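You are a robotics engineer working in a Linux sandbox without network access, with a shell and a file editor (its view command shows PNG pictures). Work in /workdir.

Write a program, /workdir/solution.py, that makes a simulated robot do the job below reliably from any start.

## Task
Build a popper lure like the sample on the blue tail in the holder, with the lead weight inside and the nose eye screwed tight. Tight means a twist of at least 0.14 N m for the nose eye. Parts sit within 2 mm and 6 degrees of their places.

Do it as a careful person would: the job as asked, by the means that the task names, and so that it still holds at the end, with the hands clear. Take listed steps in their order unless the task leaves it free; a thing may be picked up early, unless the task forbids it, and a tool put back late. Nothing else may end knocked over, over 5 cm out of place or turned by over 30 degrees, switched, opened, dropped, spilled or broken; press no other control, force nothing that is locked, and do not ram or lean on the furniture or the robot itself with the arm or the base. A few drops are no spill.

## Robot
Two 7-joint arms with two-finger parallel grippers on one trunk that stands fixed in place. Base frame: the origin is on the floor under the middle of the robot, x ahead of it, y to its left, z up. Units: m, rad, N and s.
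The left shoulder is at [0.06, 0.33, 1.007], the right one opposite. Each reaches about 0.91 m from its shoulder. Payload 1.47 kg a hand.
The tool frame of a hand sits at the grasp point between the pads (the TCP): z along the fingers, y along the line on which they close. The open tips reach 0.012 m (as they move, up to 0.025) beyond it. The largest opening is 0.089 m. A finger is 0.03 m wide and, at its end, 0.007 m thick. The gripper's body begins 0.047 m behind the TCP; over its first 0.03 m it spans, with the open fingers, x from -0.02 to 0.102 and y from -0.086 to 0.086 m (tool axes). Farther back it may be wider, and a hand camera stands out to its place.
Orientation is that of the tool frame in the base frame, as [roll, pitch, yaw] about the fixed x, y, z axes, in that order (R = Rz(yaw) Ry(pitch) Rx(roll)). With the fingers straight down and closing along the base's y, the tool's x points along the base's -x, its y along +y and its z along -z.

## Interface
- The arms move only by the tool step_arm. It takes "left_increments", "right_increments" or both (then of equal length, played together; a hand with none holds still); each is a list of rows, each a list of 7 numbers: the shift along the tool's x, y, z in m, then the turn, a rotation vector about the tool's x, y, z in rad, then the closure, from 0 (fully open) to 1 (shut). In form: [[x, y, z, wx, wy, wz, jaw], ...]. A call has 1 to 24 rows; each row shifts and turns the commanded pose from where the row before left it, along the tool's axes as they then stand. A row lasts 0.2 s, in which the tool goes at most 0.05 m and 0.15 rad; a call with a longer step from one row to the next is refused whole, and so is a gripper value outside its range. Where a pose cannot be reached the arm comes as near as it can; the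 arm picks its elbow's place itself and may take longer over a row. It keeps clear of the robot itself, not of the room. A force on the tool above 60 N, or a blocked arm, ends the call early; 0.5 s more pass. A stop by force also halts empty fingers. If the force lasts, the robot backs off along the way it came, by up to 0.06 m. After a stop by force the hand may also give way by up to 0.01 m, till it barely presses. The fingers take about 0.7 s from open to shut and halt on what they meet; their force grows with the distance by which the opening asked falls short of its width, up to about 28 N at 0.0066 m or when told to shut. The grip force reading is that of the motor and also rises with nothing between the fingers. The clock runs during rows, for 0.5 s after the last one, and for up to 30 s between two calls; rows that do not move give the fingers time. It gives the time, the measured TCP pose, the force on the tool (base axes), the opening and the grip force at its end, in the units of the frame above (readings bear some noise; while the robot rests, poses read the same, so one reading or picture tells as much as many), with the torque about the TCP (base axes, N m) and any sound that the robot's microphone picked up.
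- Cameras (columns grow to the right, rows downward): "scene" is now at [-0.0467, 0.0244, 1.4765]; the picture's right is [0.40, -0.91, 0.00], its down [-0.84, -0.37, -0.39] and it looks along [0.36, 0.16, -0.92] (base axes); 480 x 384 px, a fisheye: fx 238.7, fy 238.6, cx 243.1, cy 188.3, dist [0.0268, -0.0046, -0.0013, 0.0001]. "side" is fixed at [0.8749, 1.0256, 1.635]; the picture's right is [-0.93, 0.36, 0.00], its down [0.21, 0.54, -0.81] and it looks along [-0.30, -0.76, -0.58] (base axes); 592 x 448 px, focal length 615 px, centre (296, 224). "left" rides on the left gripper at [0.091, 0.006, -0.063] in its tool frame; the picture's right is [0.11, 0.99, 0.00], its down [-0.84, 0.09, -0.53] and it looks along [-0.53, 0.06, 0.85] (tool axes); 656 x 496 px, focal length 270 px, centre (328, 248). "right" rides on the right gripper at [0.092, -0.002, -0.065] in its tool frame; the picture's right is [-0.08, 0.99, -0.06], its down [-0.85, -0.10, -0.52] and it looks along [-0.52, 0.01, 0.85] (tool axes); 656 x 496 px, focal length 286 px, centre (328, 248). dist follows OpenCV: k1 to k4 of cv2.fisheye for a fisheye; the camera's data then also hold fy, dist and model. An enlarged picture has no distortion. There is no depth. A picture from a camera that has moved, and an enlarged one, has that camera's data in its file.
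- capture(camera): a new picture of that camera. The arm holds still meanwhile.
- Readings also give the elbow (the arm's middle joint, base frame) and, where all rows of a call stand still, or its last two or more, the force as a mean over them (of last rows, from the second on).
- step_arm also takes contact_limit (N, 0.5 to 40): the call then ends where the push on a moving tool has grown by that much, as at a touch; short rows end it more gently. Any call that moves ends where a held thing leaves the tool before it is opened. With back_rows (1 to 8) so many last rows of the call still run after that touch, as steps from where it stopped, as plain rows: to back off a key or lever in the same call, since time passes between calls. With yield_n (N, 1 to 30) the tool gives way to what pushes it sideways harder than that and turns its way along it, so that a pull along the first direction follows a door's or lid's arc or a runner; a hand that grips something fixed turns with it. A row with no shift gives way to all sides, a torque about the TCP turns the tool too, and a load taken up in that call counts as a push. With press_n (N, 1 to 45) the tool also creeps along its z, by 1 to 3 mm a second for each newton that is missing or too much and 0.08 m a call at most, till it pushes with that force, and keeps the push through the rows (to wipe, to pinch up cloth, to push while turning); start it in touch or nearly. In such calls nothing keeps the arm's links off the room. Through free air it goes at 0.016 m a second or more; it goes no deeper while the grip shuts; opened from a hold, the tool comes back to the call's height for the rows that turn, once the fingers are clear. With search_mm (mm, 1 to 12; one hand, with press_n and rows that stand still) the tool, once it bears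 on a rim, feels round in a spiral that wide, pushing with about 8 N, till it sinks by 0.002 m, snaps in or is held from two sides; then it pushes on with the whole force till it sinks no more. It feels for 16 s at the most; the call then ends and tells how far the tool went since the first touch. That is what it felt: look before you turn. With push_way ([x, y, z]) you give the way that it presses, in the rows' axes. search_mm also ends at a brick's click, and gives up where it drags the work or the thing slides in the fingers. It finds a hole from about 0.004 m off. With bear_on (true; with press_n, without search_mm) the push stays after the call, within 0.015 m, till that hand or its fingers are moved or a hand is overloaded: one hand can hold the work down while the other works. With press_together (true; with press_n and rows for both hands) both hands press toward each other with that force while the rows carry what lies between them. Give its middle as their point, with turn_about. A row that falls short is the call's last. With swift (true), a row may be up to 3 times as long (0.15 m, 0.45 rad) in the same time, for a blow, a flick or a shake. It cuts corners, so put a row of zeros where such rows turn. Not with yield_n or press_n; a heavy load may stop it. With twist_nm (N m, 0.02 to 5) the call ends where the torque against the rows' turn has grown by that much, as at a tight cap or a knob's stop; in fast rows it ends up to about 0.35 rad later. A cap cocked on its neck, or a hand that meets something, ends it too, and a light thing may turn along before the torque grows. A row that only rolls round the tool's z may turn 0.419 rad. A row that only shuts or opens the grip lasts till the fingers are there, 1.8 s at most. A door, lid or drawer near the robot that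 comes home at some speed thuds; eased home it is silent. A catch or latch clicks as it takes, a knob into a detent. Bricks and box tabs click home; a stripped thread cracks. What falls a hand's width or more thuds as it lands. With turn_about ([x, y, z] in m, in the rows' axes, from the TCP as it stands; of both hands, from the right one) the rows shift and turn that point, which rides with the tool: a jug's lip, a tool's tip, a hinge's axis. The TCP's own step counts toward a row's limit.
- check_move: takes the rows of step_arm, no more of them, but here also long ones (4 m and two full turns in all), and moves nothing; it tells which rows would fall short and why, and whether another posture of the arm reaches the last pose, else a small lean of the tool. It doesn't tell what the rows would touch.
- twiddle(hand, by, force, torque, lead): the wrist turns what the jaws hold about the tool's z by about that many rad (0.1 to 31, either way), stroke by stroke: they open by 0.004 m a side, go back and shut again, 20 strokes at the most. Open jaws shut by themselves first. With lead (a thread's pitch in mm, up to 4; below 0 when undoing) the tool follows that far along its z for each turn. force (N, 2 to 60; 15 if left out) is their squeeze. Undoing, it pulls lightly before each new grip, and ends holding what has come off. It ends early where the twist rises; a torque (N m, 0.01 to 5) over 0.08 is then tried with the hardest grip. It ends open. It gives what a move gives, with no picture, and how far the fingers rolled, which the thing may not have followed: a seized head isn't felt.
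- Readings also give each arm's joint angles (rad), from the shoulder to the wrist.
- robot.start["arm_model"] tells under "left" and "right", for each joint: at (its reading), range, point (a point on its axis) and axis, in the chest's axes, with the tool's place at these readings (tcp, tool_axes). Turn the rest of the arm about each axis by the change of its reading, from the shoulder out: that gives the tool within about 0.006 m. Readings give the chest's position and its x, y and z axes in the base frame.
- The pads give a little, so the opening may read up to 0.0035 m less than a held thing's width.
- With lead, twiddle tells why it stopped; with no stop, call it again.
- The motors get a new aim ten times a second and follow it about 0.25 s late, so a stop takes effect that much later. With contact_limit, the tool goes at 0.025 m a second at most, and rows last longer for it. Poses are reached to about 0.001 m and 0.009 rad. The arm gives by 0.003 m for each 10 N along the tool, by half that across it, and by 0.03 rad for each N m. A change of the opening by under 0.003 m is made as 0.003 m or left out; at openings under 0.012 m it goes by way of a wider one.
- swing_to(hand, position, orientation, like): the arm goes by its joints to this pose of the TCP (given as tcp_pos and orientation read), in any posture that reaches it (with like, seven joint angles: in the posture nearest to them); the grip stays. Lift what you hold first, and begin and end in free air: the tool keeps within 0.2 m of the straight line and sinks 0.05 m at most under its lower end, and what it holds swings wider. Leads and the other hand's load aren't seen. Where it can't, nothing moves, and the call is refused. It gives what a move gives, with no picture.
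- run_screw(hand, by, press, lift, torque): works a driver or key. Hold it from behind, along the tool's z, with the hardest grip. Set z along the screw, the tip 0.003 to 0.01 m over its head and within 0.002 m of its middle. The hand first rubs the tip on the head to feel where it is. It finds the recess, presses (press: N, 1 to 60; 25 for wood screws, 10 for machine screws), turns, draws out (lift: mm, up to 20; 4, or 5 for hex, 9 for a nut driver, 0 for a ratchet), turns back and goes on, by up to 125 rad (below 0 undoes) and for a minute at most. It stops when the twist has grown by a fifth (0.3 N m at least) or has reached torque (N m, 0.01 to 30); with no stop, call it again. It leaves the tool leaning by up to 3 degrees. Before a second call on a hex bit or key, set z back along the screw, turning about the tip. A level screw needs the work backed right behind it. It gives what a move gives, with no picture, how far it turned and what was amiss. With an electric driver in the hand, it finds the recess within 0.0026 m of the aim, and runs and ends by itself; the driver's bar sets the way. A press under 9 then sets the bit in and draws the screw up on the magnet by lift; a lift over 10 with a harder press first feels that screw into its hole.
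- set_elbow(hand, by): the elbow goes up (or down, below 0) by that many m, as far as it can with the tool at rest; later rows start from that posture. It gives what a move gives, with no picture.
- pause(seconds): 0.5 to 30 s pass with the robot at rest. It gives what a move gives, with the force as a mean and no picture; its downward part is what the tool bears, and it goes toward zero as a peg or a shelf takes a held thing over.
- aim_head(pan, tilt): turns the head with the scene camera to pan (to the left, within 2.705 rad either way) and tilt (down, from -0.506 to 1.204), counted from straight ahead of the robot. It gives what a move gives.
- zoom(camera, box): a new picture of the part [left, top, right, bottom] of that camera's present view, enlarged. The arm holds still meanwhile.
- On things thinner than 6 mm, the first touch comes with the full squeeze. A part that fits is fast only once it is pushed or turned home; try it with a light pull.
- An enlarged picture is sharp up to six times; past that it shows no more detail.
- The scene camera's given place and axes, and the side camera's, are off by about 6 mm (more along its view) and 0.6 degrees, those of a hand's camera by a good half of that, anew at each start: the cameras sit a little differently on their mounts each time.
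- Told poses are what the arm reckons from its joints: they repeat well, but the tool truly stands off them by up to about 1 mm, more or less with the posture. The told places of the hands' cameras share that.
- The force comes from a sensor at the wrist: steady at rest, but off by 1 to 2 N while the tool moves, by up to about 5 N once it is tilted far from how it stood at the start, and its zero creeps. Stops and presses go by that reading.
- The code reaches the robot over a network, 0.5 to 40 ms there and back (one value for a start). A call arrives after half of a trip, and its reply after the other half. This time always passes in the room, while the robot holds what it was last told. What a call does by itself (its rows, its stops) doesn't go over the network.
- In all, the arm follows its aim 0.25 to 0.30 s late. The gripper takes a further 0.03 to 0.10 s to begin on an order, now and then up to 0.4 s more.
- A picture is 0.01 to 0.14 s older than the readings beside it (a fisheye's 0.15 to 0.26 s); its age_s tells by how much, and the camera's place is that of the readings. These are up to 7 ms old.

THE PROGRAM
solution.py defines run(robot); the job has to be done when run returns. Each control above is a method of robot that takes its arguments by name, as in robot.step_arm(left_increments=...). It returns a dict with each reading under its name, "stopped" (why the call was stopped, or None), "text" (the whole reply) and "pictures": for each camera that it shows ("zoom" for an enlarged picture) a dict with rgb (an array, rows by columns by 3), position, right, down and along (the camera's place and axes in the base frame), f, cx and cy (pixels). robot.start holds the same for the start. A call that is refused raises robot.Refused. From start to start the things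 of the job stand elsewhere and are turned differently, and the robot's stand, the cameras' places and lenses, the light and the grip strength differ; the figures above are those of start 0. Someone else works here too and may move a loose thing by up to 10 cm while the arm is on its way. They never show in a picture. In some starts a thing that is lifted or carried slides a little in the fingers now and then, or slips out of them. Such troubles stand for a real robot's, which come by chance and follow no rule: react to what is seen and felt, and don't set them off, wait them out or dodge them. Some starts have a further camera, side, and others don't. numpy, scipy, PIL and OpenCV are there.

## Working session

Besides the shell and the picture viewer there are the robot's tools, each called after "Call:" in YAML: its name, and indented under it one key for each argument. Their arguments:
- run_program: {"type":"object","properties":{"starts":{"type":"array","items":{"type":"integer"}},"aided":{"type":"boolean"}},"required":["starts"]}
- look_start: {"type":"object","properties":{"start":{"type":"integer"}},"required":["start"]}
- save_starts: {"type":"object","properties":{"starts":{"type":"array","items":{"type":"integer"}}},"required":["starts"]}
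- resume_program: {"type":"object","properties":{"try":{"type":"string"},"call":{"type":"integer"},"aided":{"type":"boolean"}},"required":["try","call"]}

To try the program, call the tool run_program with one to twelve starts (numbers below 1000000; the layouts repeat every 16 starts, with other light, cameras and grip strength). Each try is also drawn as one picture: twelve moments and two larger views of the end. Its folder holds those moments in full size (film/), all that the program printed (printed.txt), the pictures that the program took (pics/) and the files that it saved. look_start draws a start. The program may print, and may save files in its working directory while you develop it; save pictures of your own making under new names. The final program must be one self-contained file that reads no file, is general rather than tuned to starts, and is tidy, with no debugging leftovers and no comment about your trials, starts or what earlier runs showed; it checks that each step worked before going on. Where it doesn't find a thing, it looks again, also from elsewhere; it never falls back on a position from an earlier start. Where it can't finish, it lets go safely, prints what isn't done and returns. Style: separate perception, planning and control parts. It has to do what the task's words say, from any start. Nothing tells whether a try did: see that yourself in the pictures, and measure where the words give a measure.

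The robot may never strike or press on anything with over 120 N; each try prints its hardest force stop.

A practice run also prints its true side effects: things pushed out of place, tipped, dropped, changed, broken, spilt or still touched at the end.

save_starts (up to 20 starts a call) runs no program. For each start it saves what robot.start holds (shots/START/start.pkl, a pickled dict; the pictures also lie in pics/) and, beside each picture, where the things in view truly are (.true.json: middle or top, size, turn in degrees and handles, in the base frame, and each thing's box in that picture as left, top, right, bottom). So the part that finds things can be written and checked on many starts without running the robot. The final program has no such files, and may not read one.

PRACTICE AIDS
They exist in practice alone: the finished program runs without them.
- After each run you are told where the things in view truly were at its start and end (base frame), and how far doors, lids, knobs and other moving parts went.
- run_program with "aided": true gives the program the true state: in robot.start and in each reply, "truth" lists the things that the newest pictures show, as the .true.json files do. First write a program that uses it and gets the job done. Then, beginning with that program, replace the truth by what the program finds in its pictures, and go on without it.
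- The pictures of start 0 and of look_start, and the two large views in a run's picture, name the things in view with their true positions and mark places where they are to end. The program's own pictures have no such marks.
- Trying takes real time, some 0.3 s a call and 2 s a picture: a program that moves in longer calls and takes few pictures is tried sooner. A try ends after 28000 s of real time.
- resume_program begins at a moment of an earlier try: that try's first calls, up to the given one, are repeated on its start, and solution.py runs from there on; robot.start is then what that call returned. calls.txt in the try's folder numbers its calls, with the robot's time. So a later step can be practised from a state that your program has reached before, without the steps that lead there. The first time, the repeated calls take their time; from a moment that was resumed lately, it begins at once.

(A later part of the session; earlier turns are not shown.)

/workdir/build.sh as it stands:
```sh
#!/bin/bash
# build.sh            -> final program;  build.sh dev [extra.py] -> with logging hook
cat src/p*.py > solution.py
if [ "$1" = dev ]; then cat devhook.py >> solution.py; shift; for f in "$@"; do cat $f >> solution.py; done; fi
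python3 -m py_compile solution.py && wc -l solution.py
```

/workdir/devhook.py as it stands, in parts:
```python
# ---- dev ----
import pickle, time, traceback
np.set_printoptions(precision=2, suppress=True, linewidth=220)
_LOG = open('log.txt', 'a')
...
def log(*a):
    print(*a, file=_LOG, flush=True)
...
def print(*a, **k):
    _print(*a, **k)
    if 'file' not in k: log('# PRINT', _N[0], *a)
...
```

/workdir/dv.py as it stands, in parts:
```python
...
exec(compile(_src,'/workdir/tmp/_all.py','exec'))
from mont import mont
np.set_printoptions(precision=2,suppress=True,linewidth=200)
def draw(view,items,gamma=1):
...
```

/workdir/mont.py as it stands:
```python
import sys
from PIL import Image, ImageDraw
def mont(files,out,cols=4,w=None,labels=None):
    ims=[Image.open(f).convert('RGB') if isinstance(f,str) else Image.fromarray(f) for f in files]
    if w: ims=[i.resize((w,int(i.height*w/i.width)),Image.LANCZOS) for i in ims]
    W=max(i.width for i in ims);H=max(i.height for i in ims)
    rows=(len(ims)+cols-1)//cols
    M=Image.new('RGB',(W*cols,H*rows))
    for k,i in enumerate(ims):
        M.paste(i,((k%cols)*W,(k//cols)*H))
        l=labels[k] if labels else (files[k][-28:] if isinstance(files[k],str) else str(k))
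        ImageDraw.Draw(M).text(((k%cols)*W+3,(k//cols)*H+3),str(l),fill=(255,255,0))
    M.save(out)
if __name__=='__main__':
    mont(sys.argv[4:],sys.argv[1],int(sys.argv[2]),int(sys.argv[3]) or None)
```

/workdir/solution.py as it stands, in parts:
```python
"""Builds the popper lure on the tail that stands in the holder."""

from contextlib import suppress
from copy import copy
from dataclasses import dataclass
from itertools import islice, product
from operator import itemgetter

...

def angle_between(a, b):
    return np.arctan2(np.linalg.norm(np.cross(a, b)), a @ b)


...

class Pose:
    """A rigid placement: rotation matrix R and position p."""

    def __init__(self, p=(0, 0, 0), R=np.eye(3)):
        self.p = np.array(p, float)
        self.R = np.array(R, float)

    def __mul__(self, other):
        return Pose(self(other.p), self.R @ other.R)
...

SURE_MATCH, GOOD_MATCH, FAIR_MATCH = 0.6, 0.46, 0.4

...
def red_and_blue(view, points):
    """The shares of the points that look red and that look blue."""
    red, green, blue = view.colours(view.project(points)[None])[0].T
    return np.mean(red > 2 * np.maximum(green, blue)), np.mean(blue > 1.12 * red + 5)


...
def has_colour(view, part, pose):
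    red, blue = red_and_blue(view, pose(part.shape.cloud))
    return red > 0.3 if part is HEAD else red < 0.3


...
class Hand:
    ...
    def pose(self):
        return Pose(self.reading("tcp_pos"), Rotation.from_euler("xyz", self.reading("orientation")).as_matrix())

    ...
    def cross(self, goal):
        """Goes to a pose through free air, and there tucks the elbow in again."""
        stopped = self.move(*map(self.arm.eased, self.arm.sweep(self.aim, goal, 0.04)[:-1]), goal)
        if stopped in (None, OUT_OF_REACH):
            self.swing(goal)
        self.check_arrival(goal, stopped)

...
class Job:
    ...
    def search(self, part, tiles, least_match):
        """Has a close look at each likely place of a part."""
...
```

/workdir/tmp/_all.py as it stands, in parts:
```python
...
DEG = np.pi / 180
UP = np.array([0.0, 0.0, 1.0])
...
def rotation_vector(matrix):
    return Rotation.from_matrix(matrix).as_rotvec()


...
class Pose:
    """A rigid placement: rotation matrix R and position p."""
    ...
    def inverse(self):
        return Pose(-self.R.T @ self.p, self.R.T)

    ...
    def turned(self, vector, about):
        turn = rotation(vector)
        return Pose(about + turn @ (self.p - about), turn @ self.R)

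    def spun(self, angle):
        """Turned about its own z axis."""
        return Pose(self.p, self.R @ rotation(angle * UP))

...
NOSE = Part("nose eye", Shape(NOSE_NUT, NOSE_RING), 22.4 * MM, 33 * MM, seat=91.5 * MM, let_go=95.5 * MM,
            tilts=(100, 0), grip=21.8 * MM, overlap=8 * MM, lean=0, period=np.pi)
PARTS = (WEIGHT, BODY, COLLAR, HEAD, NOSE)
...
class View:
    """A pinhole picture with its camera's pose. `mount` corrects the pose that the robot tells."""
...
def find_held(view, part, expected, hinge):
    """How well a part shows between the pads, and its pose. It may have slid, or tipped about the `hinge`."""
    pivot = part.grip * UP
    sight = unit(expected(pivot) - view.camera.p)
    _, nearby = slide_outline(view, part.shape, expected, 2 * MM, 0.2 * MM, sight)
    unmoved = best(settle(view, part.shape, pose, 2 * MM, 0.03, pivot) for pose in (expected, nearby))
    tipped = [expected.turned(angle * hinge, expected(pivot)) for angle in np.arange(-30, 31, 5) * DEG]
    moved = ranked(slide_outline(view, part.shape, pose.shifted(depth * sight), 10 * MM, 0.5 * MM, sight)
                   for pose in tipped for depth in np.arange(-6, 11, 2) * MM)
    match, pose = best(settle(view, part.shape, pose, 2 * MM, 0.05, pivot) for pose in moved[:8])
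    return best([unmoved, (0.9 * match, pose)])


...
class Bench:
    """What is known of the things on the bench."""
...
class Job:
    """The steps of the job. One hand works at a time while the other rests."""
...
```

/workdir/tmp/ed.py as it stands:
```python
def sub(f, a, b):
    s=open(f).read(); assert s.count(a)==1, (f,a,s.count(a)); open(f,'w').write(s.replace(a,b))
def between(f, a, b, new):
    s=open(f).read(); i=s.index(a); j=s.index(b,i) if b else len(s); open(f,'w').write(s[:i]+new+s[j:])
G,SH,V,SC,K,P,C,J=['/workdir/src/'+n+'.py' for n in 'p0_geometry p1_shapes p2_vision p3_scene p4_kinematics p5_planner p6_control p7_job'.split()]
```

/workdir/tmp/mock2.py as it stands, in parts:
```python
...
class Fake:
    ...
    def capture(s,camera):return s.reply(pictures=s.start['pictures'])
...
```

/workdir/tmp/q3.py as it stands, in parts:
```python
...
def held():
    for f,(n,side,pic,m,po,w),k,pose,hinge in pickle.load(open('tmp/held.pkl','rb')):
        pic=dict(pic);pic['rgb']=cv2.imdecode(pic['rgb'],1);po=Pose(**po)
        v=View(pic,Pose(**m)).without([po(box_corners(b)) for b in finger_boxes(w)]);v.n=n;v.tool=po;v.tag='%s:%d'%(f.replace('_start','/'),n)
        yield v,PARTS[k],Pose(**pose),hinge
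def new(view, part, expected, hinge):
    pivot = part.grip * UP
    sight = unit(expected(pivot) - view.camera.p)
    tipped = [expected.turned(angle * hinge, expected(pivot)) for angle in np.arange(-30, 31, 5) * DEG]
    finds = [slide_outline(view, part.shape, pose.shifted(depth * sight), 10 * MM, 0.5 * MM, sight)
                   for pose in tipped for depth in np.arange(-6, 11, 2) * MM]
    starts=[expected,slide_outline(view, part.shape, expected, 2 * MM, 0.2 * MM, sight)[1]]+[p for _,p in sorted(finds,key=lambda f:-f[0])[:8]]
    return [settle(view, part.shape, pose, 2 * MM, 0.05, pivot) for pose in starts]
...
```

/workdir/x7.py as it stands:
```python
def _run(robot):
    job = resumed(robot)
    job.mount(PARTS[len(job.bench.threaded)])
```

```bash
cd /workdir && PYTHONPATH=$PYTHONPATH:. python3 tmp/slips.py '029' | cut -c1-190; grep -E "find_held|lower" runs/029_start154/log.txt | cut -c1-200; PYTHONPATH=$PYTHONPATH:. python3 mkres.py runs/026_start174 left 1 && ./build.sh dev xr.py x7.py
```

```text
029 154 20 red h  dt 4.0 moved [-17. -87. 114.] lean 38 tail  707.2 -105. src [712.   65.7 800. ] yaw0.0 tilt0.0 -> (0.665, '[586.6 -77.9 821. ] yaw126.1 tilt88.0')
# 18 lower => 0.000 0.0s
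# 43 lower => 0.000 0.0s
# 48 find_held v48 red head P([ 706.9 -105.3  992.4] yaw101.4 tilt0.2) [ 197.1 -980.4   -3.9] => [0.531, P([ 707.4 -104.8  991.2] yaw101.4 tilt0.4)] 0.7s
# 51 lower => 0.000 0.0s
# 52 lower => 0.000 0.0s
# 66 lower => 0.000 0.0s
# 70 lower => 0.000 0.0s
1745 solution.py
```

Call:
resume_program:
  try: "026_start174"
  call: 126

```text
start 174: the program ran to its end; ended at 1033 s after 1062 calls; force stops 0; side effects: popper body on the floor; picture: runs/030_start174/film.png
truly, at the start (base frame, m): lead weight middle [0.577, 0.06, 0.809], turned -135.0 degrees; white lure body middle [0.508, 0.065, 0.821], turned 50.0 degrees; silver hook collar middle [0.601, -0.043, 0.803], turned 126.0 degrees; red lure head middle [0.603, 0.159, 0.823], turned 43.0 degrees; nose eye middle [0.542, 0.244, 0.804], turned 51.0 degrees; blue lure tail middle [0.631, 0.057, 0.887], turned -93.0 degrees
truly, at the end (base frame, m): lead weight middle [0.631, 0.056, 0.871], turned -98.0 degrees; white lure body middle [-0.223, 0.603, 0.018], turned -75.0 degrees; silver hook collar middle [0.601, -0.043, 0.803], turned 126.0 degrees; red lure head middle [0.603, 0.159, 0.823], turned 43.0 degrees; nose eye middle [0.542, 0.244, 0.804], turned 51.0 degrees; blue lure tail middle [0.631, 0.057, 0.887], turned -93.0 degrees; lure sample middle [0.738, 0.073, 0.824], turned -92.0 degrees; tackle drawer middle [0.652, 0.177, 0.68], slid to 0.0253 (shut 0.0, open 0.32); measuring jug middle [0.864, -0.047, 0.871], turned 112.0 degrees; blue tub lid middle [0.867, 0.181, 0.856], turned -93.0 degrees; white rinse tub middle [0.867, 0.181, 0.829], turned -93.0 degrees
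truly, parts that move: tackle drawer slides from 0 (shut) to 320 (open) mm: 25.3 at the start, 25.3 to 25.3 on the way, 25.3 at the end
Setback with the white body: it slipped out of the fingers.
Setback with the white body: it is not to be seen.
Setback with the white body: it is not to be seen.
Setback with the white body: it is not to be seen.
Setback with the white body: it is not to be seen.
Setback with the white body: it is not to be seen.
Setback with the white body: it is not to be seen.
Setback with the white body: it is not to be seen.
Setback with the white body: it is no longer where it was.
EXCEPTION Traceback (most recent call last):
  File "solution.py", line 1723, in run
    try: _run(robot)
         ~~~~^^^^^^^
  File "solution.py", line 1745, in _run
    job.mount(PARTS[len(job.bench.threaded)])
    ~~~~~~~~~^^^^^^^^^^^^^^^^^^^^^^^^^^^^^^^^
  File "solution.py", line 1320, in mount
    raise Setback(f"the {part.name} could not be mounted")
<run_path>.Setback: the white body could not be mounted
```

```bash
cd /workdir; PYTHONPATH=$PYTHONPATH:. python3 tmp/slips.py '030' | cut -c1-190; n=$(grep -n "PRINT" runs/030_start174/log.txt | head -1 | cut -d: -f1); sed -n "$((n-22)),$((n+6))p" runs/030_start174/log.txt | grep -v "   J" | grep -v pause | cut -c1-230; grep -n "identify" runs/030_start174/log.txt | grep "white" | awk -F'=> \\[' '{print substr($2,1,70)}' | sort -r | head -4
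```

```text
030 174 24 white  dt 4.4 moved [ 65.   7. 171.] lean 25 tail 631.   56.7  src [508.7  65.3 798.4] yaw0.0 tilt0.0 -> (0.463, '[ 596.4 -152.   817. ] yaw-83.9 tilt87.0')
# 14 identify v14 nose eye [542.6 243.5 803.1] 0.798 => [0.659, P([529.3 253.6 805.9] yaw55.0 tilt100.0)] 0.6s
# 14 transfer  white body => T(L P([510.   63.4 855.1] yaw-60.0 tilt155.0) -> P([633.2  55.3 930.1] yaw-33.1 tilt155.0) wire=True) 1.1s
15 t172.2 step_ l 2 rows [37.1 33.7 26.   0.   0.   0. ]  -> p [ 545.9   74.1 1100.8] F [0.5, -0.4, 0.8] T [0.06, 0.15, 0.04] w88.7 g 0.1  
16 t175.1 step_ l 8 rows [ -40.8   34.1   13.4 -522.9 -174.2  905.8]  -> p [ 510.7   64.1 1069.6] F [0.1, -0.3, 0.8] T [0.1, 0.04, 0.02] w88.7 g 0.0  
17 t176.4 swing l   -> p [ 510.6   63.5 1070.3] F [0.0, -0.3, 0.8] T [0.08, 0.03, 0.02] w88.7 g 0.0  
18 t178.0 step_ l 5 rows [-67.7   0.  145.2   0.    0.    0. ]  -> p [509.9  63.6 910.3] F [-0.1, -0.4, 1.0] T [0.1, 0.02, 0.02] w54.1 g 0.1  
20 zoom {'camera': 'left', 'box': [246, 232, 433, 373]}
# 20 find_resting v20 white body P([508.6  65.7 798.4] yaw0.0 tilt0.0) 0.008 => [0.916, P([508.7  65.3 798.4] yaw0.0 tilt0.0)] 0.1s
21 t179.8 step_ l 1 rows [0.4 0.1 0.2 0.  0.  0. ]  -> p [510.5  62.9 910. ] F [-0.1, -0.3, 0.8] T [0.09, 0.01, 0.04] w54.1 g 0.1  
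22 t182.6 step_ l 11 rows [-23.2   0.   49.8   0.    0.    0. ] {'contact_limit': 4} -> p [510.9  63.  855.1] F [0.2, -0.3, 0.9] T [0.1, 0.05, 0.01] w54.1 g 0.1  
# 22 lower => 0.000 0.0s
23 t184.3 step_ l 2 rows [0. 0. 0. 0. 0. 0.]  -> p [510.9  63.  855.3] F [0.4, -0.5, 0.9] T [0.11, 0.09, 0.01] w41.7 g 27.4  
24 t188.7 step_ l 24 rows [ 124.7  -73.1 -146.4  177.7   -3.1 -388.3]  -> p [ 575.9   70.1 1026. ] F [-0.1, -0.4, 0.7] T [0.09, 0.04, 0.03] w0.0 g 21.6 stopped in row 20 (left hand): the held thing left the tool; the commanded pos
# PRINT 24 Setback with the white body: it slipped out of the fingers.
25 t190.1 step_ l 2 rows [0. 0. 0. 0. 0. 0.]  -> p [ 576.    70.2 1025.8] F [0.0, -0.4, 0.5] T [0.07, 0.03, 0.03] w34.0 g 0.1  {'heard': 'thud, thud'}
26 t190.8 step_ l 1 rows [  8.1   0.1 -17.6   0.    0.    0. ]  -> p [ 575.7   70.4 1045.1] F [0.2, -0.3, 0.6] T [0.07, 0.05, 0.02] w34.0 g 0.1  
27 t191.7 step_ l 1 rows [ 10.5   0.  -22.6   3.    0.    1.4]  -> p [ 576.3   70.1 1071. ] F [0.1, -0.4, 1.0] T [0.12, 0.07, 0.03] w34.0 g 0.3  
0.971, P([508.6  65.7 798.4] yaw0.0 tilt0.0)] 0.4s
0.463, P([ 596.4 -152.   817. ] yaw-83.9 tilt87.0)] 0.4s
0.461, P([ 596.3 -153.   817. ] yaw-84.0 tilt87.0)] 0.4s
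0.459, P([ 596.2 -152.1  817. ] yaw-83.8 tilt87.0)] 0.4s
```

```bash
cd /workdir && cp tmp/src_028/p5_planner.py src/p5_planner.py && diff -r tmp/src_028 src | grep -c '^[<>]' && cat > tmp/q10.py <<'E'
import re,glob,numpy as np
# best survey match of each part that a later hover confirmed
low=[]
for f in sorted(glob.glob('runs/02[3568]_start*/log.txt')):
    seen=[]
    for l in open(f):
        m=re.match(r'# (\d+) identify v\d+ (\w+ \w+) .* => \[(-?[\d.]+), P\(\[(.*?)\]',l)
        if m: seen.append((m[2],float(m[3]),np.array(m[4].split(),float)))
        m=re.match(r'# (\d+) find_resting v\d+ (\w+ \w+) P\(\[(.*?)\].*?\) 0.008 => \[(-?[\d.]+)',l)
        if m and float(m[4])>.5:
            p=np.array(m[3].split(),float);c=[s for n,s,q in seen if n==m[2] and np.linalg.norm(q-p)<.5]
            if c: low.append((max(c),m[2],f[5:17]))
low.sort();print(len(low));print(low[:12])
E
python3 tmp/q10.py
```

```text
18
234
[(0.527, 'lead weight', '023_start146'), (0.559, 'nose eye', '023_start151'), (0.564, 'lead weight', '026_start168'), (0.57, 'lead weight', '026_start168'), (0.571, 'nose eye', '025_start159'), (0.591, 'nose eye', '026_start167'), (0.598, 'hook collar', '026_start165'), (0.601, 'nose eye', '028_start187'), (0.602, 'nose eye', '028_start182'), (0.603, 'nose eye', '025_start162'), (0.607, 'hook collar', '026_start168'), (0.607, 'hook collar', '028_start184')]
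```

```bash
cd /workdir && cat > tmp/e32.py <<'E'
from ed import *
sub(SC,'0.6, 0.46, 0.4','0.6, 0.48, 0.4')
sub(G,'''"""Builds the popper lure on the tail that stands in the holder."""
''','''"""Builds the popper lure on the tail that stands in the holder.

Perception fits the outlines of the things to the pictures of the hand cameras. Planning chooses grasps, paths and
viewpoints. Control moves the hands: it threads the weight, the body, the collar and the head on the tail's wire,
looks at each in its place, and screws the nose eye down till the wrist feels that it is tight.
"""
''')
E
PYTHONPATH=tmp python3 tmp/e32.py && ./build.sh && cat > tmp/lint.py <<'E'
import ast,re,collections
s=open('solution.py').read();t=ast.parse(s)
used=collections.Counter()
for n in ast.walk(t):
    if isinstance(n,ast.Name) and isinstance(n.ctx,ast.Load):used[n.id]+=1
    if isinstance(n,ast.Attribute) and isinstance(n.ctx,ast.Load):used[n.attr]+=1
for n in ast.walk(t):
    names=[]
    if isinstance(n,(ast.FunctionDef,ast.ClassDef)):names=[n.name]
    if isinstance(n,ast.alias):names=[n.asname or n.name]
    if isinstance(n,ast.Name) and isinstance(n.ctx,ast.Store):names=[n.id]
    if isinstance(n,ast.Attribute) and isinstance(n.ctx,ast.Store):names=[n.attr]
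    for x in names:
        if not used[x] and not x.startswith('_') and x!='run':print('unused',x)
    if isinstance(n,ast.FunctionDef):
        loc={m.id for m in ast.walk(n) if isinstance(m,ast.Name) and isinstance(m.ctx,ast.Load)}
        for x in [a.arg for a in n.args.args]+[m.id for m in ast.walk(n) if isinstance(m,ast.Name) and isinstance(m.ctx,ast.Store)]:
            if x not in loc and x!='_':print('unused local',n.name,x)
print('longest',max(map(len,s.splitlines())),'trailing',sum(l!=l.rstrip() for l in s.splitlines()))
print([l.strip() for l in s.splitlines() if re.search(r'open\(|pickle|truth|print\(|debug|TODO',l)])
E
python3 tmp/lint.py; grep -n '#' solution.py | grep -v '====' | cut -c1-150
```

```text
1650 solution.py
unused shortest_turn
unused local has_colour blue
longest 119 trailing 0
['print(f"Setback with the {part.name}: {setback}.")', 'print(f"Stopped: {trouble}.")', 'print("Not mounted:", ", ".join(part.name for part in job.to_do))', 'print("The lure is built and its nose eye is tight.")']
27:# Geometry
111:# Shapes of the things
228:    width: float            # between the fingers
230:    seat: float             # height of its place over the top of the tail
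231:    let_go: float           # height at which it is let go on the wire
232:    tilts: tuple            # of its axis, in degrees, in each way that it can rest; the usual one first
233:    grip: float             # height of the point that is taken between the pads
234:    overlap: float          # how far below that point the pads may reach
235:    lean: float = 25        # the best lean of the tool, in degrees
236:    period: float = 0       # the turn about the wire after which it looks the same; 0 if it is round
322:# Perception
706:# Planning
712:    ELBOW_ROOM = {1: 0.12, -1: 0.012}   # behind and beside the left shoulder, and the right one, which is by a shelf
891:    grip: Pose      # the tool in the part's frame
898:    CLEAR_HEIGHT = 0.045    # of the gripper's lowest point over the wire's tip
901:    WRIST_HEIGHT = 0.075    # over what is under it
902:    WORK_DEPTH = 0.14       # of the free part of the bench behind the holder
1115:# Control
1156:        self.wire_tip = None    # as this arm reckons it
1227:            return      # nothing has moved
1279:    DRAG = 1.0 * DEG        # by which screwing turns the parts under the nose eye
1280:    SNUG = 0.08             # N m
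1281:    TIGHT = 0.21            # N m; what is asked, and a margin for the sensor
1332:    # Getting about
1369:    # Looking
1381:        with suppress(Setback):     # any place near this one will do
1447:    # Handling
1454:            self.bench.threaded.append(part)    # the wire is the last place left to look at
1606:                hand.turn(-4 * DEG, axis)      # a stop takes the strain off
1645:        except Exception as trouble:    # whatever it is, the hands must still let go
```

```bash
cd /workdir && cat > tmp/e33.py <<'E'
from ed import *
between(G,'def angle_between','class Pose','')
sub(SC,'''    red, blue = red_and_blue(view, pose(part.shape.cloud))
''','''    red, _ = red_and_blue(view, pose(part.shape.cloud))
''')
f='def angle_between(a, b): return np.arctan2(np.linalg.norm(np.cross(a, b)), a @ b)\n'
sub('/workdir/devhook.py','import pickle, time, traceback\n','import pickle, time, traceback\n'+f)
sub('/workdir/dv.py','from mont import mont\n','from mont import mont\n'+f)
E
grep -c angle_between solution.py; PYTHONPATH=tmp python3 tmp/e33.py && ./build.sh && grep -c angle_between solution.py; python3 tmp/lint.py | head -3; OMP_NUM_THREADS=1 timeout 500 python3 mock.py 0 4 14 57 2>&1 | tail; ./build.sh; md5sum solution.py; cp solution.py tmp/final_v1.py
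```

```text
2
1641 solution.py
0
longest 119 trailing 0
['print(f"Setback with the {part.name}: {setback}.")', 'print(f"Stopped: {trouble}.")', 'print("Not mounted:", ", ".join(part.name for part in job.to_do))', 'print("The lure is built and its nose eye is tight.")']
The lure is built and its nose eye is tight.
0 427 calls 672 s; cpu 11 (-0.44, 40) (0.123, 15, 'right') [1.0, 1.0]
The lure is built and its nose eye is tight.
4 387 calls 639 s; cpu 9 (-0.464, 179) (0.064, 367, 'left') [1.0, 0.0]
The lure is built and its nose eye is tight.
14 427 calls 683 s; cpu 9 (-0.44, 39) (0.104, 146, 'left') [1.0, -179.0]
The lure is built and its nose eye is tight.
57 424 calls 683 s; cpu 9 (-0.44, 41) (0.103, 248, 'left') [1.0, 1.0]
1641 solution.py
fe94a5861121d3d7daf8ed76c90da825  solution.py
```

Call:
run_program:
  starts: [189,190,191,192,193,194,195,196,197,198,199,200]

```text
start 189: the program ran to its end; ended at 757 s after 448 calls; force stops 0; side effects: none; picture: runs/031_start189/film.png
truly, at the start (base frame, m): lead weight middle [0.687, -0.042, 0.814], turned -144.0 degrees; white lure body middle [0.626, -0.002, 0.827], turned 104.0 degrees; silver hook collar middle [0.717, 0.19, 0.808], turned -22.0 degrees; red lure head middle [0.649, 0.121, 0.828], turned -30.0 degrees; nose eye middle [0.689, -0.116, 0.809], turned -3.0 degrees
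truly, at the end (base frame, m): lead weight middle [0.732, 0.02, 0.876], turned -170.0 degrees; white lure body middle [0.732, 0.02, 0.9], turned 80.0 degrees; silver hook collar middle [0.732, 0.015, 0.926], turned -98.0 degrees; red lure head middle [0.733, 0.02, 0.954], turned -97.0 degrees; nose eye middle [0.733, 0.02, 0.985], turned -1.0 degrees
truly, parts that move: tackle drawer slides from 0 (shut) to 320 (open) mm: 30.7 at the start, 30.7 to 30.7 on the way, 30.7 at the end; degreaser bottle trigger turns from 0 (shut) to 20 (open) degrees: -0 at the start, -0 to -0 on the way, -0 at the end
The lure is built and its nose eye is tight.

start 190: the program ran to its end; ended at 800 s after 508 calls; force stops 0; side effects: none; picture: runs/031_start190/film.png
truly, at the start (base frame, m): lead weight middle [0.577, 0.06, 0.809], turned -135.0 degrees; white lure body middle [0.508, 0.065, 0.821], turned 50.0 degrees; silver hook collar middle [0.601, -0.043, 0.803], turned 126.0 degrees; red lure head middle [0.603, 0.159, 0.823], turned 43.0 degrees; nose eye middle [0.542, 0.244, 0.804], turned 51.0 degrees; blue lure tail middle [0.631, 0.057, 0.887], turned -93.0 degrees
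truly, at the end (base frame, m): lead weight middle [0.631, 0.056, 0.871], turned -101.0 degrees; white lure body middle [0.631, 0.056, 0.894], turned 75.0 degrees; silver hook collar middle [0.63, 0.051, 0.921], turned -94.0 degrees; red lure head middle [0.63, 0.056, 0.949], turned 84.0 degrees; nose eye middle [0.631, 0.056, 0.98], turned -5.0 degrees
truly, parts that move: tackle drawer slides from 0 (shut) to 320 (open) mm: 25.3 at the start, 25.3 to 25.3 on the way, 25.3 at the end; tool drawer slides from 0 (shut) to 320 (open) mm: 35.6 at the start, 35.6 to 35.6 on the way, 35.6 at the end
Setback with the nose eye: it would not go over the wire.
The lure is built and its nose eye is tight.

start 191: the program ran to its end; ended at 812 s after 502 calls; force stops 0; side effects: none; picture: runs/031_start191/film.png
truly, at the start (base frame, m): lead weight middle [0.57, 0.191, 0.809], turned 31.0 degrees; white lure body middle [0.689, 0.153, 0.822], turned -166.0 degrees; silver hook collar middle [0.653, 0.032, 0.803], turned 125.0 degrees; red lure head middle [0.731, 0.278, 0.823], turned 141.0 degrees; nose eye middle [0.626, 0.142, 0.804], turned 156.0 degrees; blue lure tail middle [0.689, 0.092, 0.887], turned -85.0 degrees
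truly, at the end (base frame, m): lead weight middle [0.689, 0.092, 0.871], turned 21.0 degrees; white lure body middle [0.689, 0.092, 0.895], turned -58.0 degrees; silver hook collar middle [0.689, 0.087, 0.921], turned -86.0 degrees; red lure head middle [0.689, 0.092, 0.949], turned 95.0 degrees; nose eye middle [0.689, 0.092, 0.981], turned 52.0 degrees
truly, parts that move: tackle drawer slides from 0 (shut) to 320 (open) mm: 0 at the start, 0 to 0 on the way, 0 at the end; tool drawer slides from 0 (shut) to 320 (open) mm: 0 at the start, 0 to 0 on the way, 0 at the end
Setback with the lead weight: the fingers did not get hold of it.
The lure is built and its nose eye is tight.

start 192: the program ran to its end; ended at 723 s after 454 calls; force stops 0; side effects: none; picture: runs/031_start192/film.png
truly, at the start (base frame, m): lead weight middle [0.562, 0.246, 0.812], turned -33.0 degrees; white lure body middle [0.62, 0.04, 0.825], turned 171.0 degrees; silver hook collar middle [0.639, 0.351, 0.806], turned 175.0 degrees; red lure head middle [0.732, 0.314, 0.826], turned -65.0 degrees; nose eye middle [0.632, 0.176, 0.807], turned 55.0 degrees; blue lure tail middle [0.684, 0.125, 0.89], turned -89.0 degrees; lure sample middle [0.769, 0.133, 0.827], turned -99.0 degrees
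truly, at the end (base frame, m): lead weight middle [0.684, 0.125, 0.874], turned -36.0 degrees; white lure body middle [0.684, 0.124, 0.898], turned 170.0 degrees; silver hook collar middle [0.684, 0.121, 0.924], turned -90.0 degrees; red lure head middle [0.684, 0.126, 0.952], turned -90.0 degrees; nose eye middle [0.684, 0.125, 0.983], turned -10.0 degrees
truly, parts that move: tackle drawer slides from 0 (shut) to 320 (open) mm: 45.3 at the start, 45.3 to 45.3 on the way, 45.3 at the end; tool drawer slides from 0 (shut) to 320 (open) mm: 0 at the start, 0 to 0 on the way, 0 at the end
Setback with the lead weight: it is no longer where it was.
The lure is built and its nose eye is tight.

start 193: the program ran to its end; ended at 685 s after 414 calls; force stops 0; side effects: none; picture: runs/031_start193/film.png
truly, at the start (base frame, m): lead weight middle [0.703, 0.148, 0.803], turned -109.0 degrees; white lure body middle [0.637, 0.184, 0.816], turned -162.0 degrees; silver hook collar middle [0.621, 0.088, 0.797], turned -102.0 degrees; red lure head middle [0.59, -0.01, 0.817], turned -119.0 degrees; nose eye middle [0.571, -0.084, 0.798], turned 79.0 degrees
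truly, at the end (base frame, m): lead weight middle [0.696, 0.041, 0.865], turned -105.0 degrees; white lure body middle [0.696, 0.041, 0.889], turned 151.0 degrees; silver hook collar middle [0.696, 0.037, 0.915], turned -92.0 degrees; red lure head middle [0.696, 0.042, 0.943], turned -91.0 degrees; nose eye middle [0.697, 0.042, 0.975], turned 28.0 degrees
truly, parts that move: tackle drawer slides from 0 (shut) to 320 (open) mm: 0 at the start, 0 to 0 on the way, 0 at the end
The lure is built and its nose eye is tight.

start 194: the program ran to its end; ended at 708 s after 428 calls; force stops 0; side effects: none; picture: runs/031_start194/film.png
truly, at the start (base frame, m): lead weight middle [0.713, 0.147, 0.811], turned 79.0 degrees; white lure body middle [0.581, -0.16, 0.824], turned 137.0 degrees; silver hook collar middle [0.672, 0.086, 0.805], turned -172.0 degrees; red lure head middle [0.655, -0.154, 0.825], turned -21.0 degrees; nose eye middle [0.575, 0.045, 0.806], turned -31.0 degrees; blue lure tail middle [0.686, -0.022, 0.889], turned -88.0 degrees
truly, at the end (base frame, m): lead weight middle [0.686, -0.022, 0.873], turned 61.0 degrees; white lure body middle [0.686, -0.022, 0.897], turned 131.0 degrees; silver hook collar middle [0.687, -0.027, 0.923], turned -90.0 degrees; red lure head middle [0.686, -0.022, 0.951], turned -88.0 degrees; nose eye middle [0.686, -0.022, 0.983], turned -10.0 degrees
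truly, parts that move: tackle drawer slides from 0 (shut) to 320 (open) mm: 0 at the start, 0 to 0 on the way, 0 at the end
The lure is built and its nose eye is tight.

start 195: the program ran to its end; ended at 771 s after 486 calls; force stops 0; side effects: none; picture: runs/031_start195/film.png
truly, at the start (base frame, m): lead weight middle [0.511, 0.235, 0.811], turned 0.0 degrees; white lure body middle [0.537, 0.082, 0.824], turned -58.0 degrees; silver hook collar middle [0.612, 0.156, 0.805], turned 178.0 degrees; red lure head middle [0.593, 0.268, 0.825], turned -13.0 degrees; nose eye middle [0.545, -0.078, 0.806], turned 40.0 degrees; blue lure tail middle [0.639, 0.073, 0.889], turned -88.0 degrees
truly, at the end (base frame, m): lead weight middle [0.639, 0.073, 0.873], turned -11.0 degrees; white lure body middle [0.639, 0.073, 0.897], turned 20.0 degrees; silver hook collar middle [0.639, 0.068, 0.923], turned -90.0 degrees; red lure head middle [0.639, 0.073, 0.951], turned -85.0 degrees; nose eye middle [0.639, 0.072, 0.983], turned 62.0 degrees
truly, parts that move: tackle drawer slides from 0 (shut) to 320 (open) mm: 39.8 at the start, 39.8 to 39.8 on the way, 39.8 at the end; tool drawer slides from 0 (shut) to 320 (open) mm: 0 at the start, 0 to 0 on the way, 0 at the end
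Setback with the hook collar: the fingers did not get hold of it.
The lure is built and its nose eye is tight.

start 196: the program ran to its end; ended at 788 s after 471 calls; force stops 0; side effects: none; picture: runs/031_start196/film.png
truly, at the start (base frame, m): lead weight middle [0.526, 0.161, 0.806], turned 103.0 degrees; white lure body middle [0.637, -0.129, 0.819], turned 49.0 degrees; silver hook collar middle [0.574, 0.039, 0.8], turned 10.0 degrees; red lure head middle [0.514, -0.177, 0.82], turned -52.0 degrees; nose eye middle [0.584, 0.093, 0.801], turned -167.0 degrees; blue lure tail middle [0.62, -0.065, 0.884], turned -93.0 degrees
truly, at the end (base frame, m): lead weight middle [0.62, -0.065, 0.868], turned 81.0 degrees; white lure body middle [0.62, -0.065, 0.892], turned 1.0 degrees; silver hook collar middle [0.62, -0.07, 0.918], turned -95.0 degrees; red lure head middle [0.62, -0.064, 0.946], turned 84.0 degrees; nose eye middle [0.62, -0.064, 0.978], turned -133.0 degrees
truly, parts that move: tackle drawer slides from 0 (shut) to 320 (open) mm: 28.4 at the start, 28.4 to 28.4 on the way, 28.4 at the end; tool drawer slides from 0 (shut) to 320 (open) mm: 50.1 at the start, 50.1 to 50.1 on the way, 50.1 at the end
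Setback with the nose eye: it slipped out of the fingers.
The lure is built and its nose eye is tight.

start 197: the program ran to its end; ended at 755 s after 478 calls; force stops 0; side effects: none; picture: runs/031_start197/film.png
truly, at the start (base frame, m): lead weight middle [0.514, 0.032, 0.801], turned -34.0 degrees; white lure body middle [0.506, 0.135, 0.814], turned -46.0 degrees; silver hook collar middle [0.623, 0.262, 0.795], turned 102.0 degrees; red lure head middle [0.553, 0.215, 0.815], turned -38.0 degrees; nose eye middle [0.642, -0.049, 0.796], turned 76.0 degrees; blue lure tail middle [0.619, 0.081, 0.879], turned -83.0 degrees
truly, at the end (base frame, m): lead weight middle [0.62, 0.081, 0.863], turned -22.0 degrees; white lure body middle [0.62, 0.08, 0.887], turned 58.0 degrees; silver hook collar middle [0.62, 0.076, 0.913], turned -89.0 degrees; red lure head middle [0.62, 0.081, 0.941], turned -85.0 degrees; nose eye middle [0.619, 0.081, 0.972], turned 96.0 degrees
truly, parts that move: tackle drawer slides from 0 (shut) to 320 (open) mm: 0 at the start, 0 to 0 on the way, 0 at the end; tool drawer slides from 0 (shut) to 320 (open) mm: 0 at the start, 0 to 0 on the way, 0 at the end
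Setback with the lead weight: the fingers did not get hold of it.
The lure is built and its nose eye is tight.

start 198: the program ran to its end; ended at 754 s after 480 calls; force stops 0; side effects: none; picture: runs/031_start198/film.png
truly, at the start (base frame, m): lead weight middle [0.519, 0.081, 0.809], turned 120.0 degrees; white lure body middle [0.529, -0.015, 0.822], turned 11.0 degrees; silver hook collar middle [0.528, 0.207, 0.803], turned 84.0 degrees; red lure head middle [0.66, 0.254, 0.823], turned 3.0 degrees; nose eye middle [0.546, 0.044, 0.804], turned -153.0 degrees; blue lure tail middle [0.629, 0.061, 0.887], turned -86.0 degrees
truly, at the end (base frame, m): lead weight middle [0.629, 0.06, 0.871], turned 103.0 degrees; white lure body middle [0.629, 0.06, 0.895], turned -1.0 degrees; silver hook collar middle [0.63, 0.055, 0.921], turned -87.0 degrees; red lure head middle [0.63, 0.061, 0.949], turned -88.0 degrees; nose eye middle [0.63, 0.061, 0.981], turned 59.0 degrees
truly, parts that move: tackle drawer slides from 0 (shut) to 320 (open) mm: 0 at the start, 0 to 0 on the way, 0 at the end; tool drawer slides from 0 (shut) to 320 (open) mm: 35 at the start, 35 to 35 on the way, 35 at the end
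Setback with the lead weight: it is no longer where it was.
The lure is built and its nose eye is tight.

start 199: the program ran to its end; ended at 729 s after 457 calls; force stops 0; side effects: none; picture: runs/031_start199/film.png
truly, at the start (base frame, m): lead weight middle [0.58, 0.038, 0.802], turned -28.0 degrees; white lure body middle [0.637, -0.052, 0.814], turned -128.0 degrees; silver hook collar middle [0.571, 0.172, 0.796], turned -111.0 degrees; red lure head middle [0.636, 0.207, 0.816], turned 88.0 degrees; nose eye middle [0.535, 0.041, 0.797], turned -156.0 degrees; blue lure tail middle [0.652, 0.072, 0.88], turned -89.0 degrees
truly, at the end (base frame, m): lead weight middle [0.652, 0.072, 0.864], turned -33.0 degrees; white lure body middle [0.653, 0.072, 0.887], turned -139.0 degrees; silver hook collar middle [0.652, 0.067, 0.914], turned -91.0 degrees; red lure head middle [0.653, 0.073, 0.942], turned 88.0 degrees; nose eye middle [0.652, 0.072, 0.973], turned 63.0 degrees
truly, parts that move: tackle drawer slides from 0 (shut) to 320 (open) mm: 0 at the start, 0 to 0 on the way, 0 at the end
Setback with the white body: the fingers did not get hold of it.
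The lure is built and its nose eye is tight.

start 200: the program ran to its end; ended at 781 s after 487 calls; force stops 0; side effects: none; picture: runs/031_start200/film.png
truly, at the start (base frame, m): lead weight middle [0.608, 0.325, 0.816], turned 130.0 degrees; white lure body middle [0.664, 0.014, 0.829], turned -178.0 degrees; silver hook collar middle [0.578, 0.202, 0.81], turned 178.0 degrees; red lure head middle [0.564, 0.019, 0.83], turned 22.0 degrees; nose eye middle [0.695, -0.049, 0.811], turned -68.0 degrees; blue lure tail middle [0.654, 0.093, 0.894], turned -88.0 degrees
truly, at the end (base frame, m): lead weight middle [0.654, 0.093, 0.878], turned 102.0 degrees; white lure body middle [0.654, 0.093, 0.902], turned 136.0 degrees; silver hook collar middle [0.653, 0.088, 0.928], turned -92.0 degrees; red lure head middle [0.653, 0.093, 0.956], turned -89.0 degrees; nose eye middle [0.654, 0.093, 0.988], turned -3.0 degrees
truly, parts that move: tackle drawer slides from 0 (shut) to 320 (open) mm: 0 at the start, 0 to 0 on the way, 0 at the end; tool drawer slides from 0 (shut) to 320 (open) mm: 0 at the start, 0 to 0 on the way, 0 at the end
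The lure is built and its nose eye is tight.
```

```bash
cd /workdir; ls runs/031_start195; ls runs/031_start195/pics | tail -24 | tr '\n' ' '; sed -n '1,3p;300,303p' runs/031_start195/calls.txt | cut -c1-300; cat runs/031_start195/pics/$(ls runs/031_start195/pics | grep json | tail -1) | tr -d ' \n' | cut -c1-600
```

```text
calls.txt
film
film.png
pics
printed.txt
solution.py
289_zoom.json 289_zoom.png 297_zoom.json 297_zoom.png 298_zoom.json 298_zoom.png 309_zoom.json 309_zoom.png 327_zoom.json 327_zoom.png 337_zoom.json 337_zoom.png 343_zoom.json 343_zoom.png 351_zoom.json 351_zoom.png 352_zoom.json 352_zoom.png 362_zoom.json 362_zoom.png 510_zoom.json 510_zoom.png 534_zoom.json 534_zoom.png 1 3.4 s swing_to
2 6.9 s swing_to
3 10.1 s step_arm
300 414.2 s step_arm
301 415.2 s pause
302 415.2 s zoom
303 416.3 s step_arm
{"position":[0.4927,0.0703,1.04],"right":[0.0003,-0.9996,-0.0295],"down":[-0.7878,0.018,-0.6156],"along":[0.6159,0.0236,-0.7875],"f":1077.9,"cx":314.4,"cy":926.1,"age_s":0.037}
```

View /workdir/runs/031_start195/film.png

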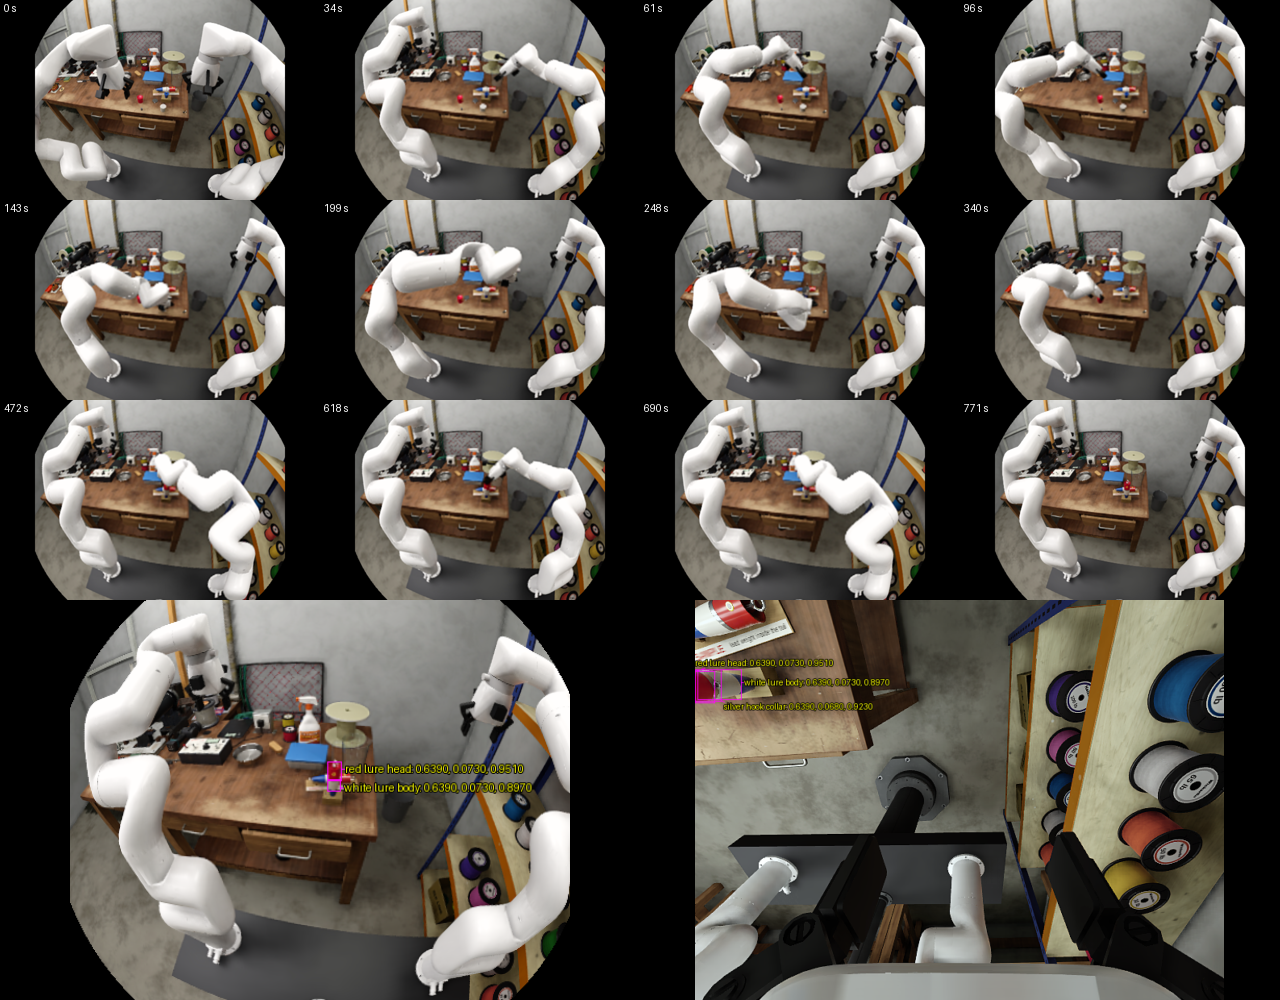

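```bash
cd /workdir && cat > x8.py <<'E'
def _run(robot):
    robot.start['pictures'] = {s: robot.capture(camera=s)['pictures'][s] for s in ('left', 'right')}
    job = Job(robot)
    job.bench = Bench(Pose(np.array(TAILMID) + [0, 0, -0.0145]).spun(-np.pi / 2))
    job.bench.threaded = list(PARTS)
E
echo "TAILMID = [0.639, 0.073, 0.889]" > xr.py; ./build.sh dev xr.py x8.py; tail -1 runs/031_start195/calls.txt; ls runs/031_start195/pics | grep png | tr -d '_zoom.png' | tr '\n' ' '; echo; ls runs/031_start190/pics | grep png | tr -d '_zoom.png' | tr '\n' ' '
```

```text
1734 solution.py
486 771.2 s swing_to
000left 000riht 000scee 000side 008riht 009 015 016 023 024 031 032 038 039 045 046 058 059 065 066 072 073 080 081 087 088 095left 096 097 098 099 100 101 102 103 104 113 121 122 134 141 148 149 161 168 180left 181 182 183 184 185 186 187 188 189 190 192 193 194 195 196 197 198 200 201 205 213 214 226 245 262 282 289 297 298 309 327 337 343 351 352 362 510 534 
000left 000riht 000scee 000side 007riht 008 014 015 021 022 028 029 037 038 044 045 056 057 063 064 071 072 078 079 085 086 093left 094 095 096 097 098 099 100 101 102 104 111 125 133 134 146 154 160 161 172 179 186 187 199 219 236 244 250 251 263 281 289 296 297 303 304 309 310 315 316 322 323 328 329 334 335 341 342 359left 360 361 362 363 364 368 376 377 387 533 557 
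```

Call:
resume_program:
  try: "031_start195"
  call: 486

```text
start 195: the program ran to its end; ended at 782 s after 9 calls; force stops 0; side effects: none; picture: runs/032_start195/film.png
truly, at the start (base frame, m): lead weight middle [0.511, 0.235, 0.811], turned 0.0 degrees; white lure body middle [0.537, 0.082, 0.824], turned -58.0 degrees; silver hook collar middle [0.612, 0.156, 0.805], turned 178.0 degrees; red lure head middle [0.593, 0.268, 0.825], turned -13.0 degrees; nose eye middle [0.545, -0.078, 0.806], turned 40.0 degrees; blue lure tail middle [0.639, 0.073, 0.889], turned -88.0 degrees
truly, at the end (base frame, m): lead weight middle [0.639, 0.073, 0.873], turned -11.0 degrees; white lure body middle [0.639, 0.073, 0.897], turned 20.0 degrees; silver hook collar middle [0.639, 0.068, 0.923], turned -90.0 degrees; red lure head middle [0.639, 0.073, 0.951], turned -85.0 degrees; nose eye middle [0.639, 0.072, 0.983], turned 62.0 degrees; blue lure tail middle [0.639, 0.072, 0.889], turned -88.0 degrees; lure sample middle [0.727, 0.086, 0.826], turned -78.0 degrees; tackle drawer middle [0.635, 0.194, 0.682], slid to 0.0398 (shut 0.0, open 0.32); measuring jug middle [0.864, 0.023, 0.874], turned 101.0 degrees; blue tub lid middle [0.863, 0.217, 0.858], turned -88.0 degrees; white rinse tub middle [0.863, 0.217, 0.831], turned -88.0 degrees
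truly, parts that move: tackle drawer slides from 0 (shut) to 320 (open) mm: 39.8 at the start, 39.8 to 39.8 on the way, 39.8 at the end
```

```bash
cd /workdir && cp tmp/final_v1.py solution.py; P=runs/031_start190/pics; python3 mont.py tmp/m.png 3 440 $P/289_zoom.png $P/296_zoom.png $P/303_zoom.png $P/309_zoom.png $P/341_zoom.png $P/376_zoom.png
```

```text
(no output)
```

View /workdir/tmp/m.png

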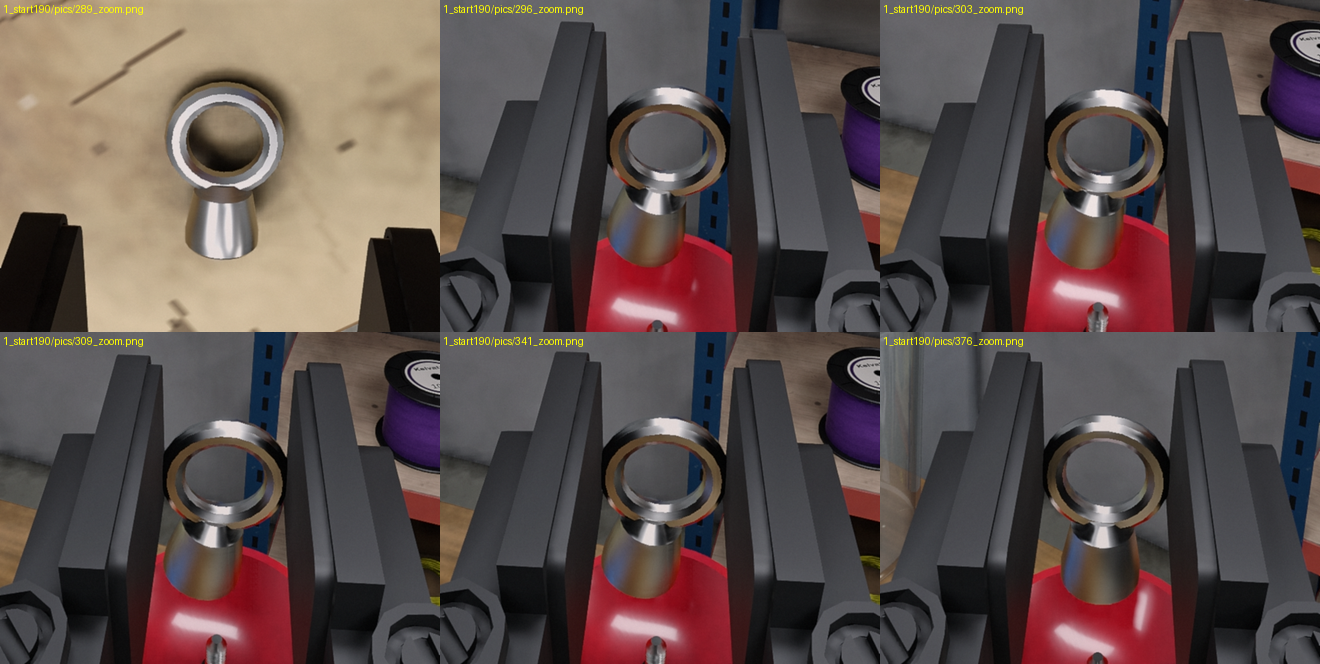

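```bash
cd /workdir && cat > tmp/q11.py <<'E'
from dv import *
import json
def load(n):
    f='runs/031_start190/pics/%d_zoom'%n;d=json.load(open(f+'.json'));d['rgb']=cv2.imread(f+'.png')[...,::-1].copy();return View(d)
sys.path.insert(0,'tmp')
from q3 import held
ref=next((v,e,h) for v,p,e,h in held() if p is NOSE and v.tag.startswith('028/183:238'))
v=load(376);e=v.camera*(ref[0].camera.inverse()*ref[1]);h=v.camera.R@ref[0].camera.R.T@ref[2]
for _ in range(3): m,e=find_held(v,NOSE,e,h)
print('ref %.2f'%m);rel=v.camera.inverse()*e;hr=v.camera.R.T@h
for n in (296,303,309,341):
    v=load(n);e=v.camera*rel;t=time.time();m,p=find_held(v,NOSE,e,v.camera.R@hr)
    print(n,'%.2f'%m,'rot',rotation_vector(e.R.T@p.R)/DEG,'mouth',(p.p-e.p)@e.R*1e3,'tilt %.1f'%(angle_between(p.axis,UP)/DEG),'%.1fs'%(time.time()-t))
E
export PYTHONPATH=$PYTHONPATH:.:tmp OMP_NUM_THREADS=1; timeout 200 python3 tmp/q11.py
cat > tmp/e34.py <<'E'
from ed import *
sub(SC,'''It may have slid, or tipped about the `hinge`."""''','''It may have slid, or tipped about or across `hinge`."""''')
sub(SC,'''    tipped = [expected.turned(angle * hinge, expected(pivot)) for angle in np.arange(-30, 31, 5) * DEG]
''','''    turns = [angle * DEG * hinge for angle in range(-30, 31, 5)]
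    if part is NOSE:    # its ring can also roll between the pads
        turns += [angle * DEG * np.cross(hinge, expected.axis) for angle in range(-22, 23, 4)]
    tipped = [expected.turned(turn, expected(pivot)) for turn in turns]
''')
sub(SC,'''tipped about or across `hinge`."""''','''tipped about the `hinge`."""''')
E
python3 tmp/e34.py; timeout 200 python3 tmp/q11.py
```

```text
ref 0.62
296 0.50 rot [-4.78 -0.88  2.54] mouth [ 0.33 -0.92  0.75] tilt 4.5 0.6s
303 0.50 rot [-4.08 -0.5   2.75] mouth [ 0.25 -1.57  0.03] tilt 0.8 0.7s
309 0.49 rot [-4.1  -0.08  2.78] mouth [ 0.05 -1.49  0.09] tilt 1.0 0.6s
341 0.50 rot [-4.02  0.08  2.68] mouth [-0.02 -1.5   0.07] tilt 0.8 0.6s
ref 0.62
296 0.56 rot [ -1.78 -10.14   2.65] mouth [ 3.94 -2.43 -1.14] tilt 10.3 1.0s
303 0.56 rot [ -2.11 -10.38   2.96] mouth [ 4.02 -2.16 -0.81] tilt 9.8 1.0s
309 0.58 rot [ -2.81 -10.28   3.14] mouth [ 3.92 -1.68 -0.23] tilt 9.6 1.0s
341 0.57 rot [ -2.76 -10.5    3.12] mouth [ 4.   -1.61 -0.15] tilt 10.4 1.0s
```

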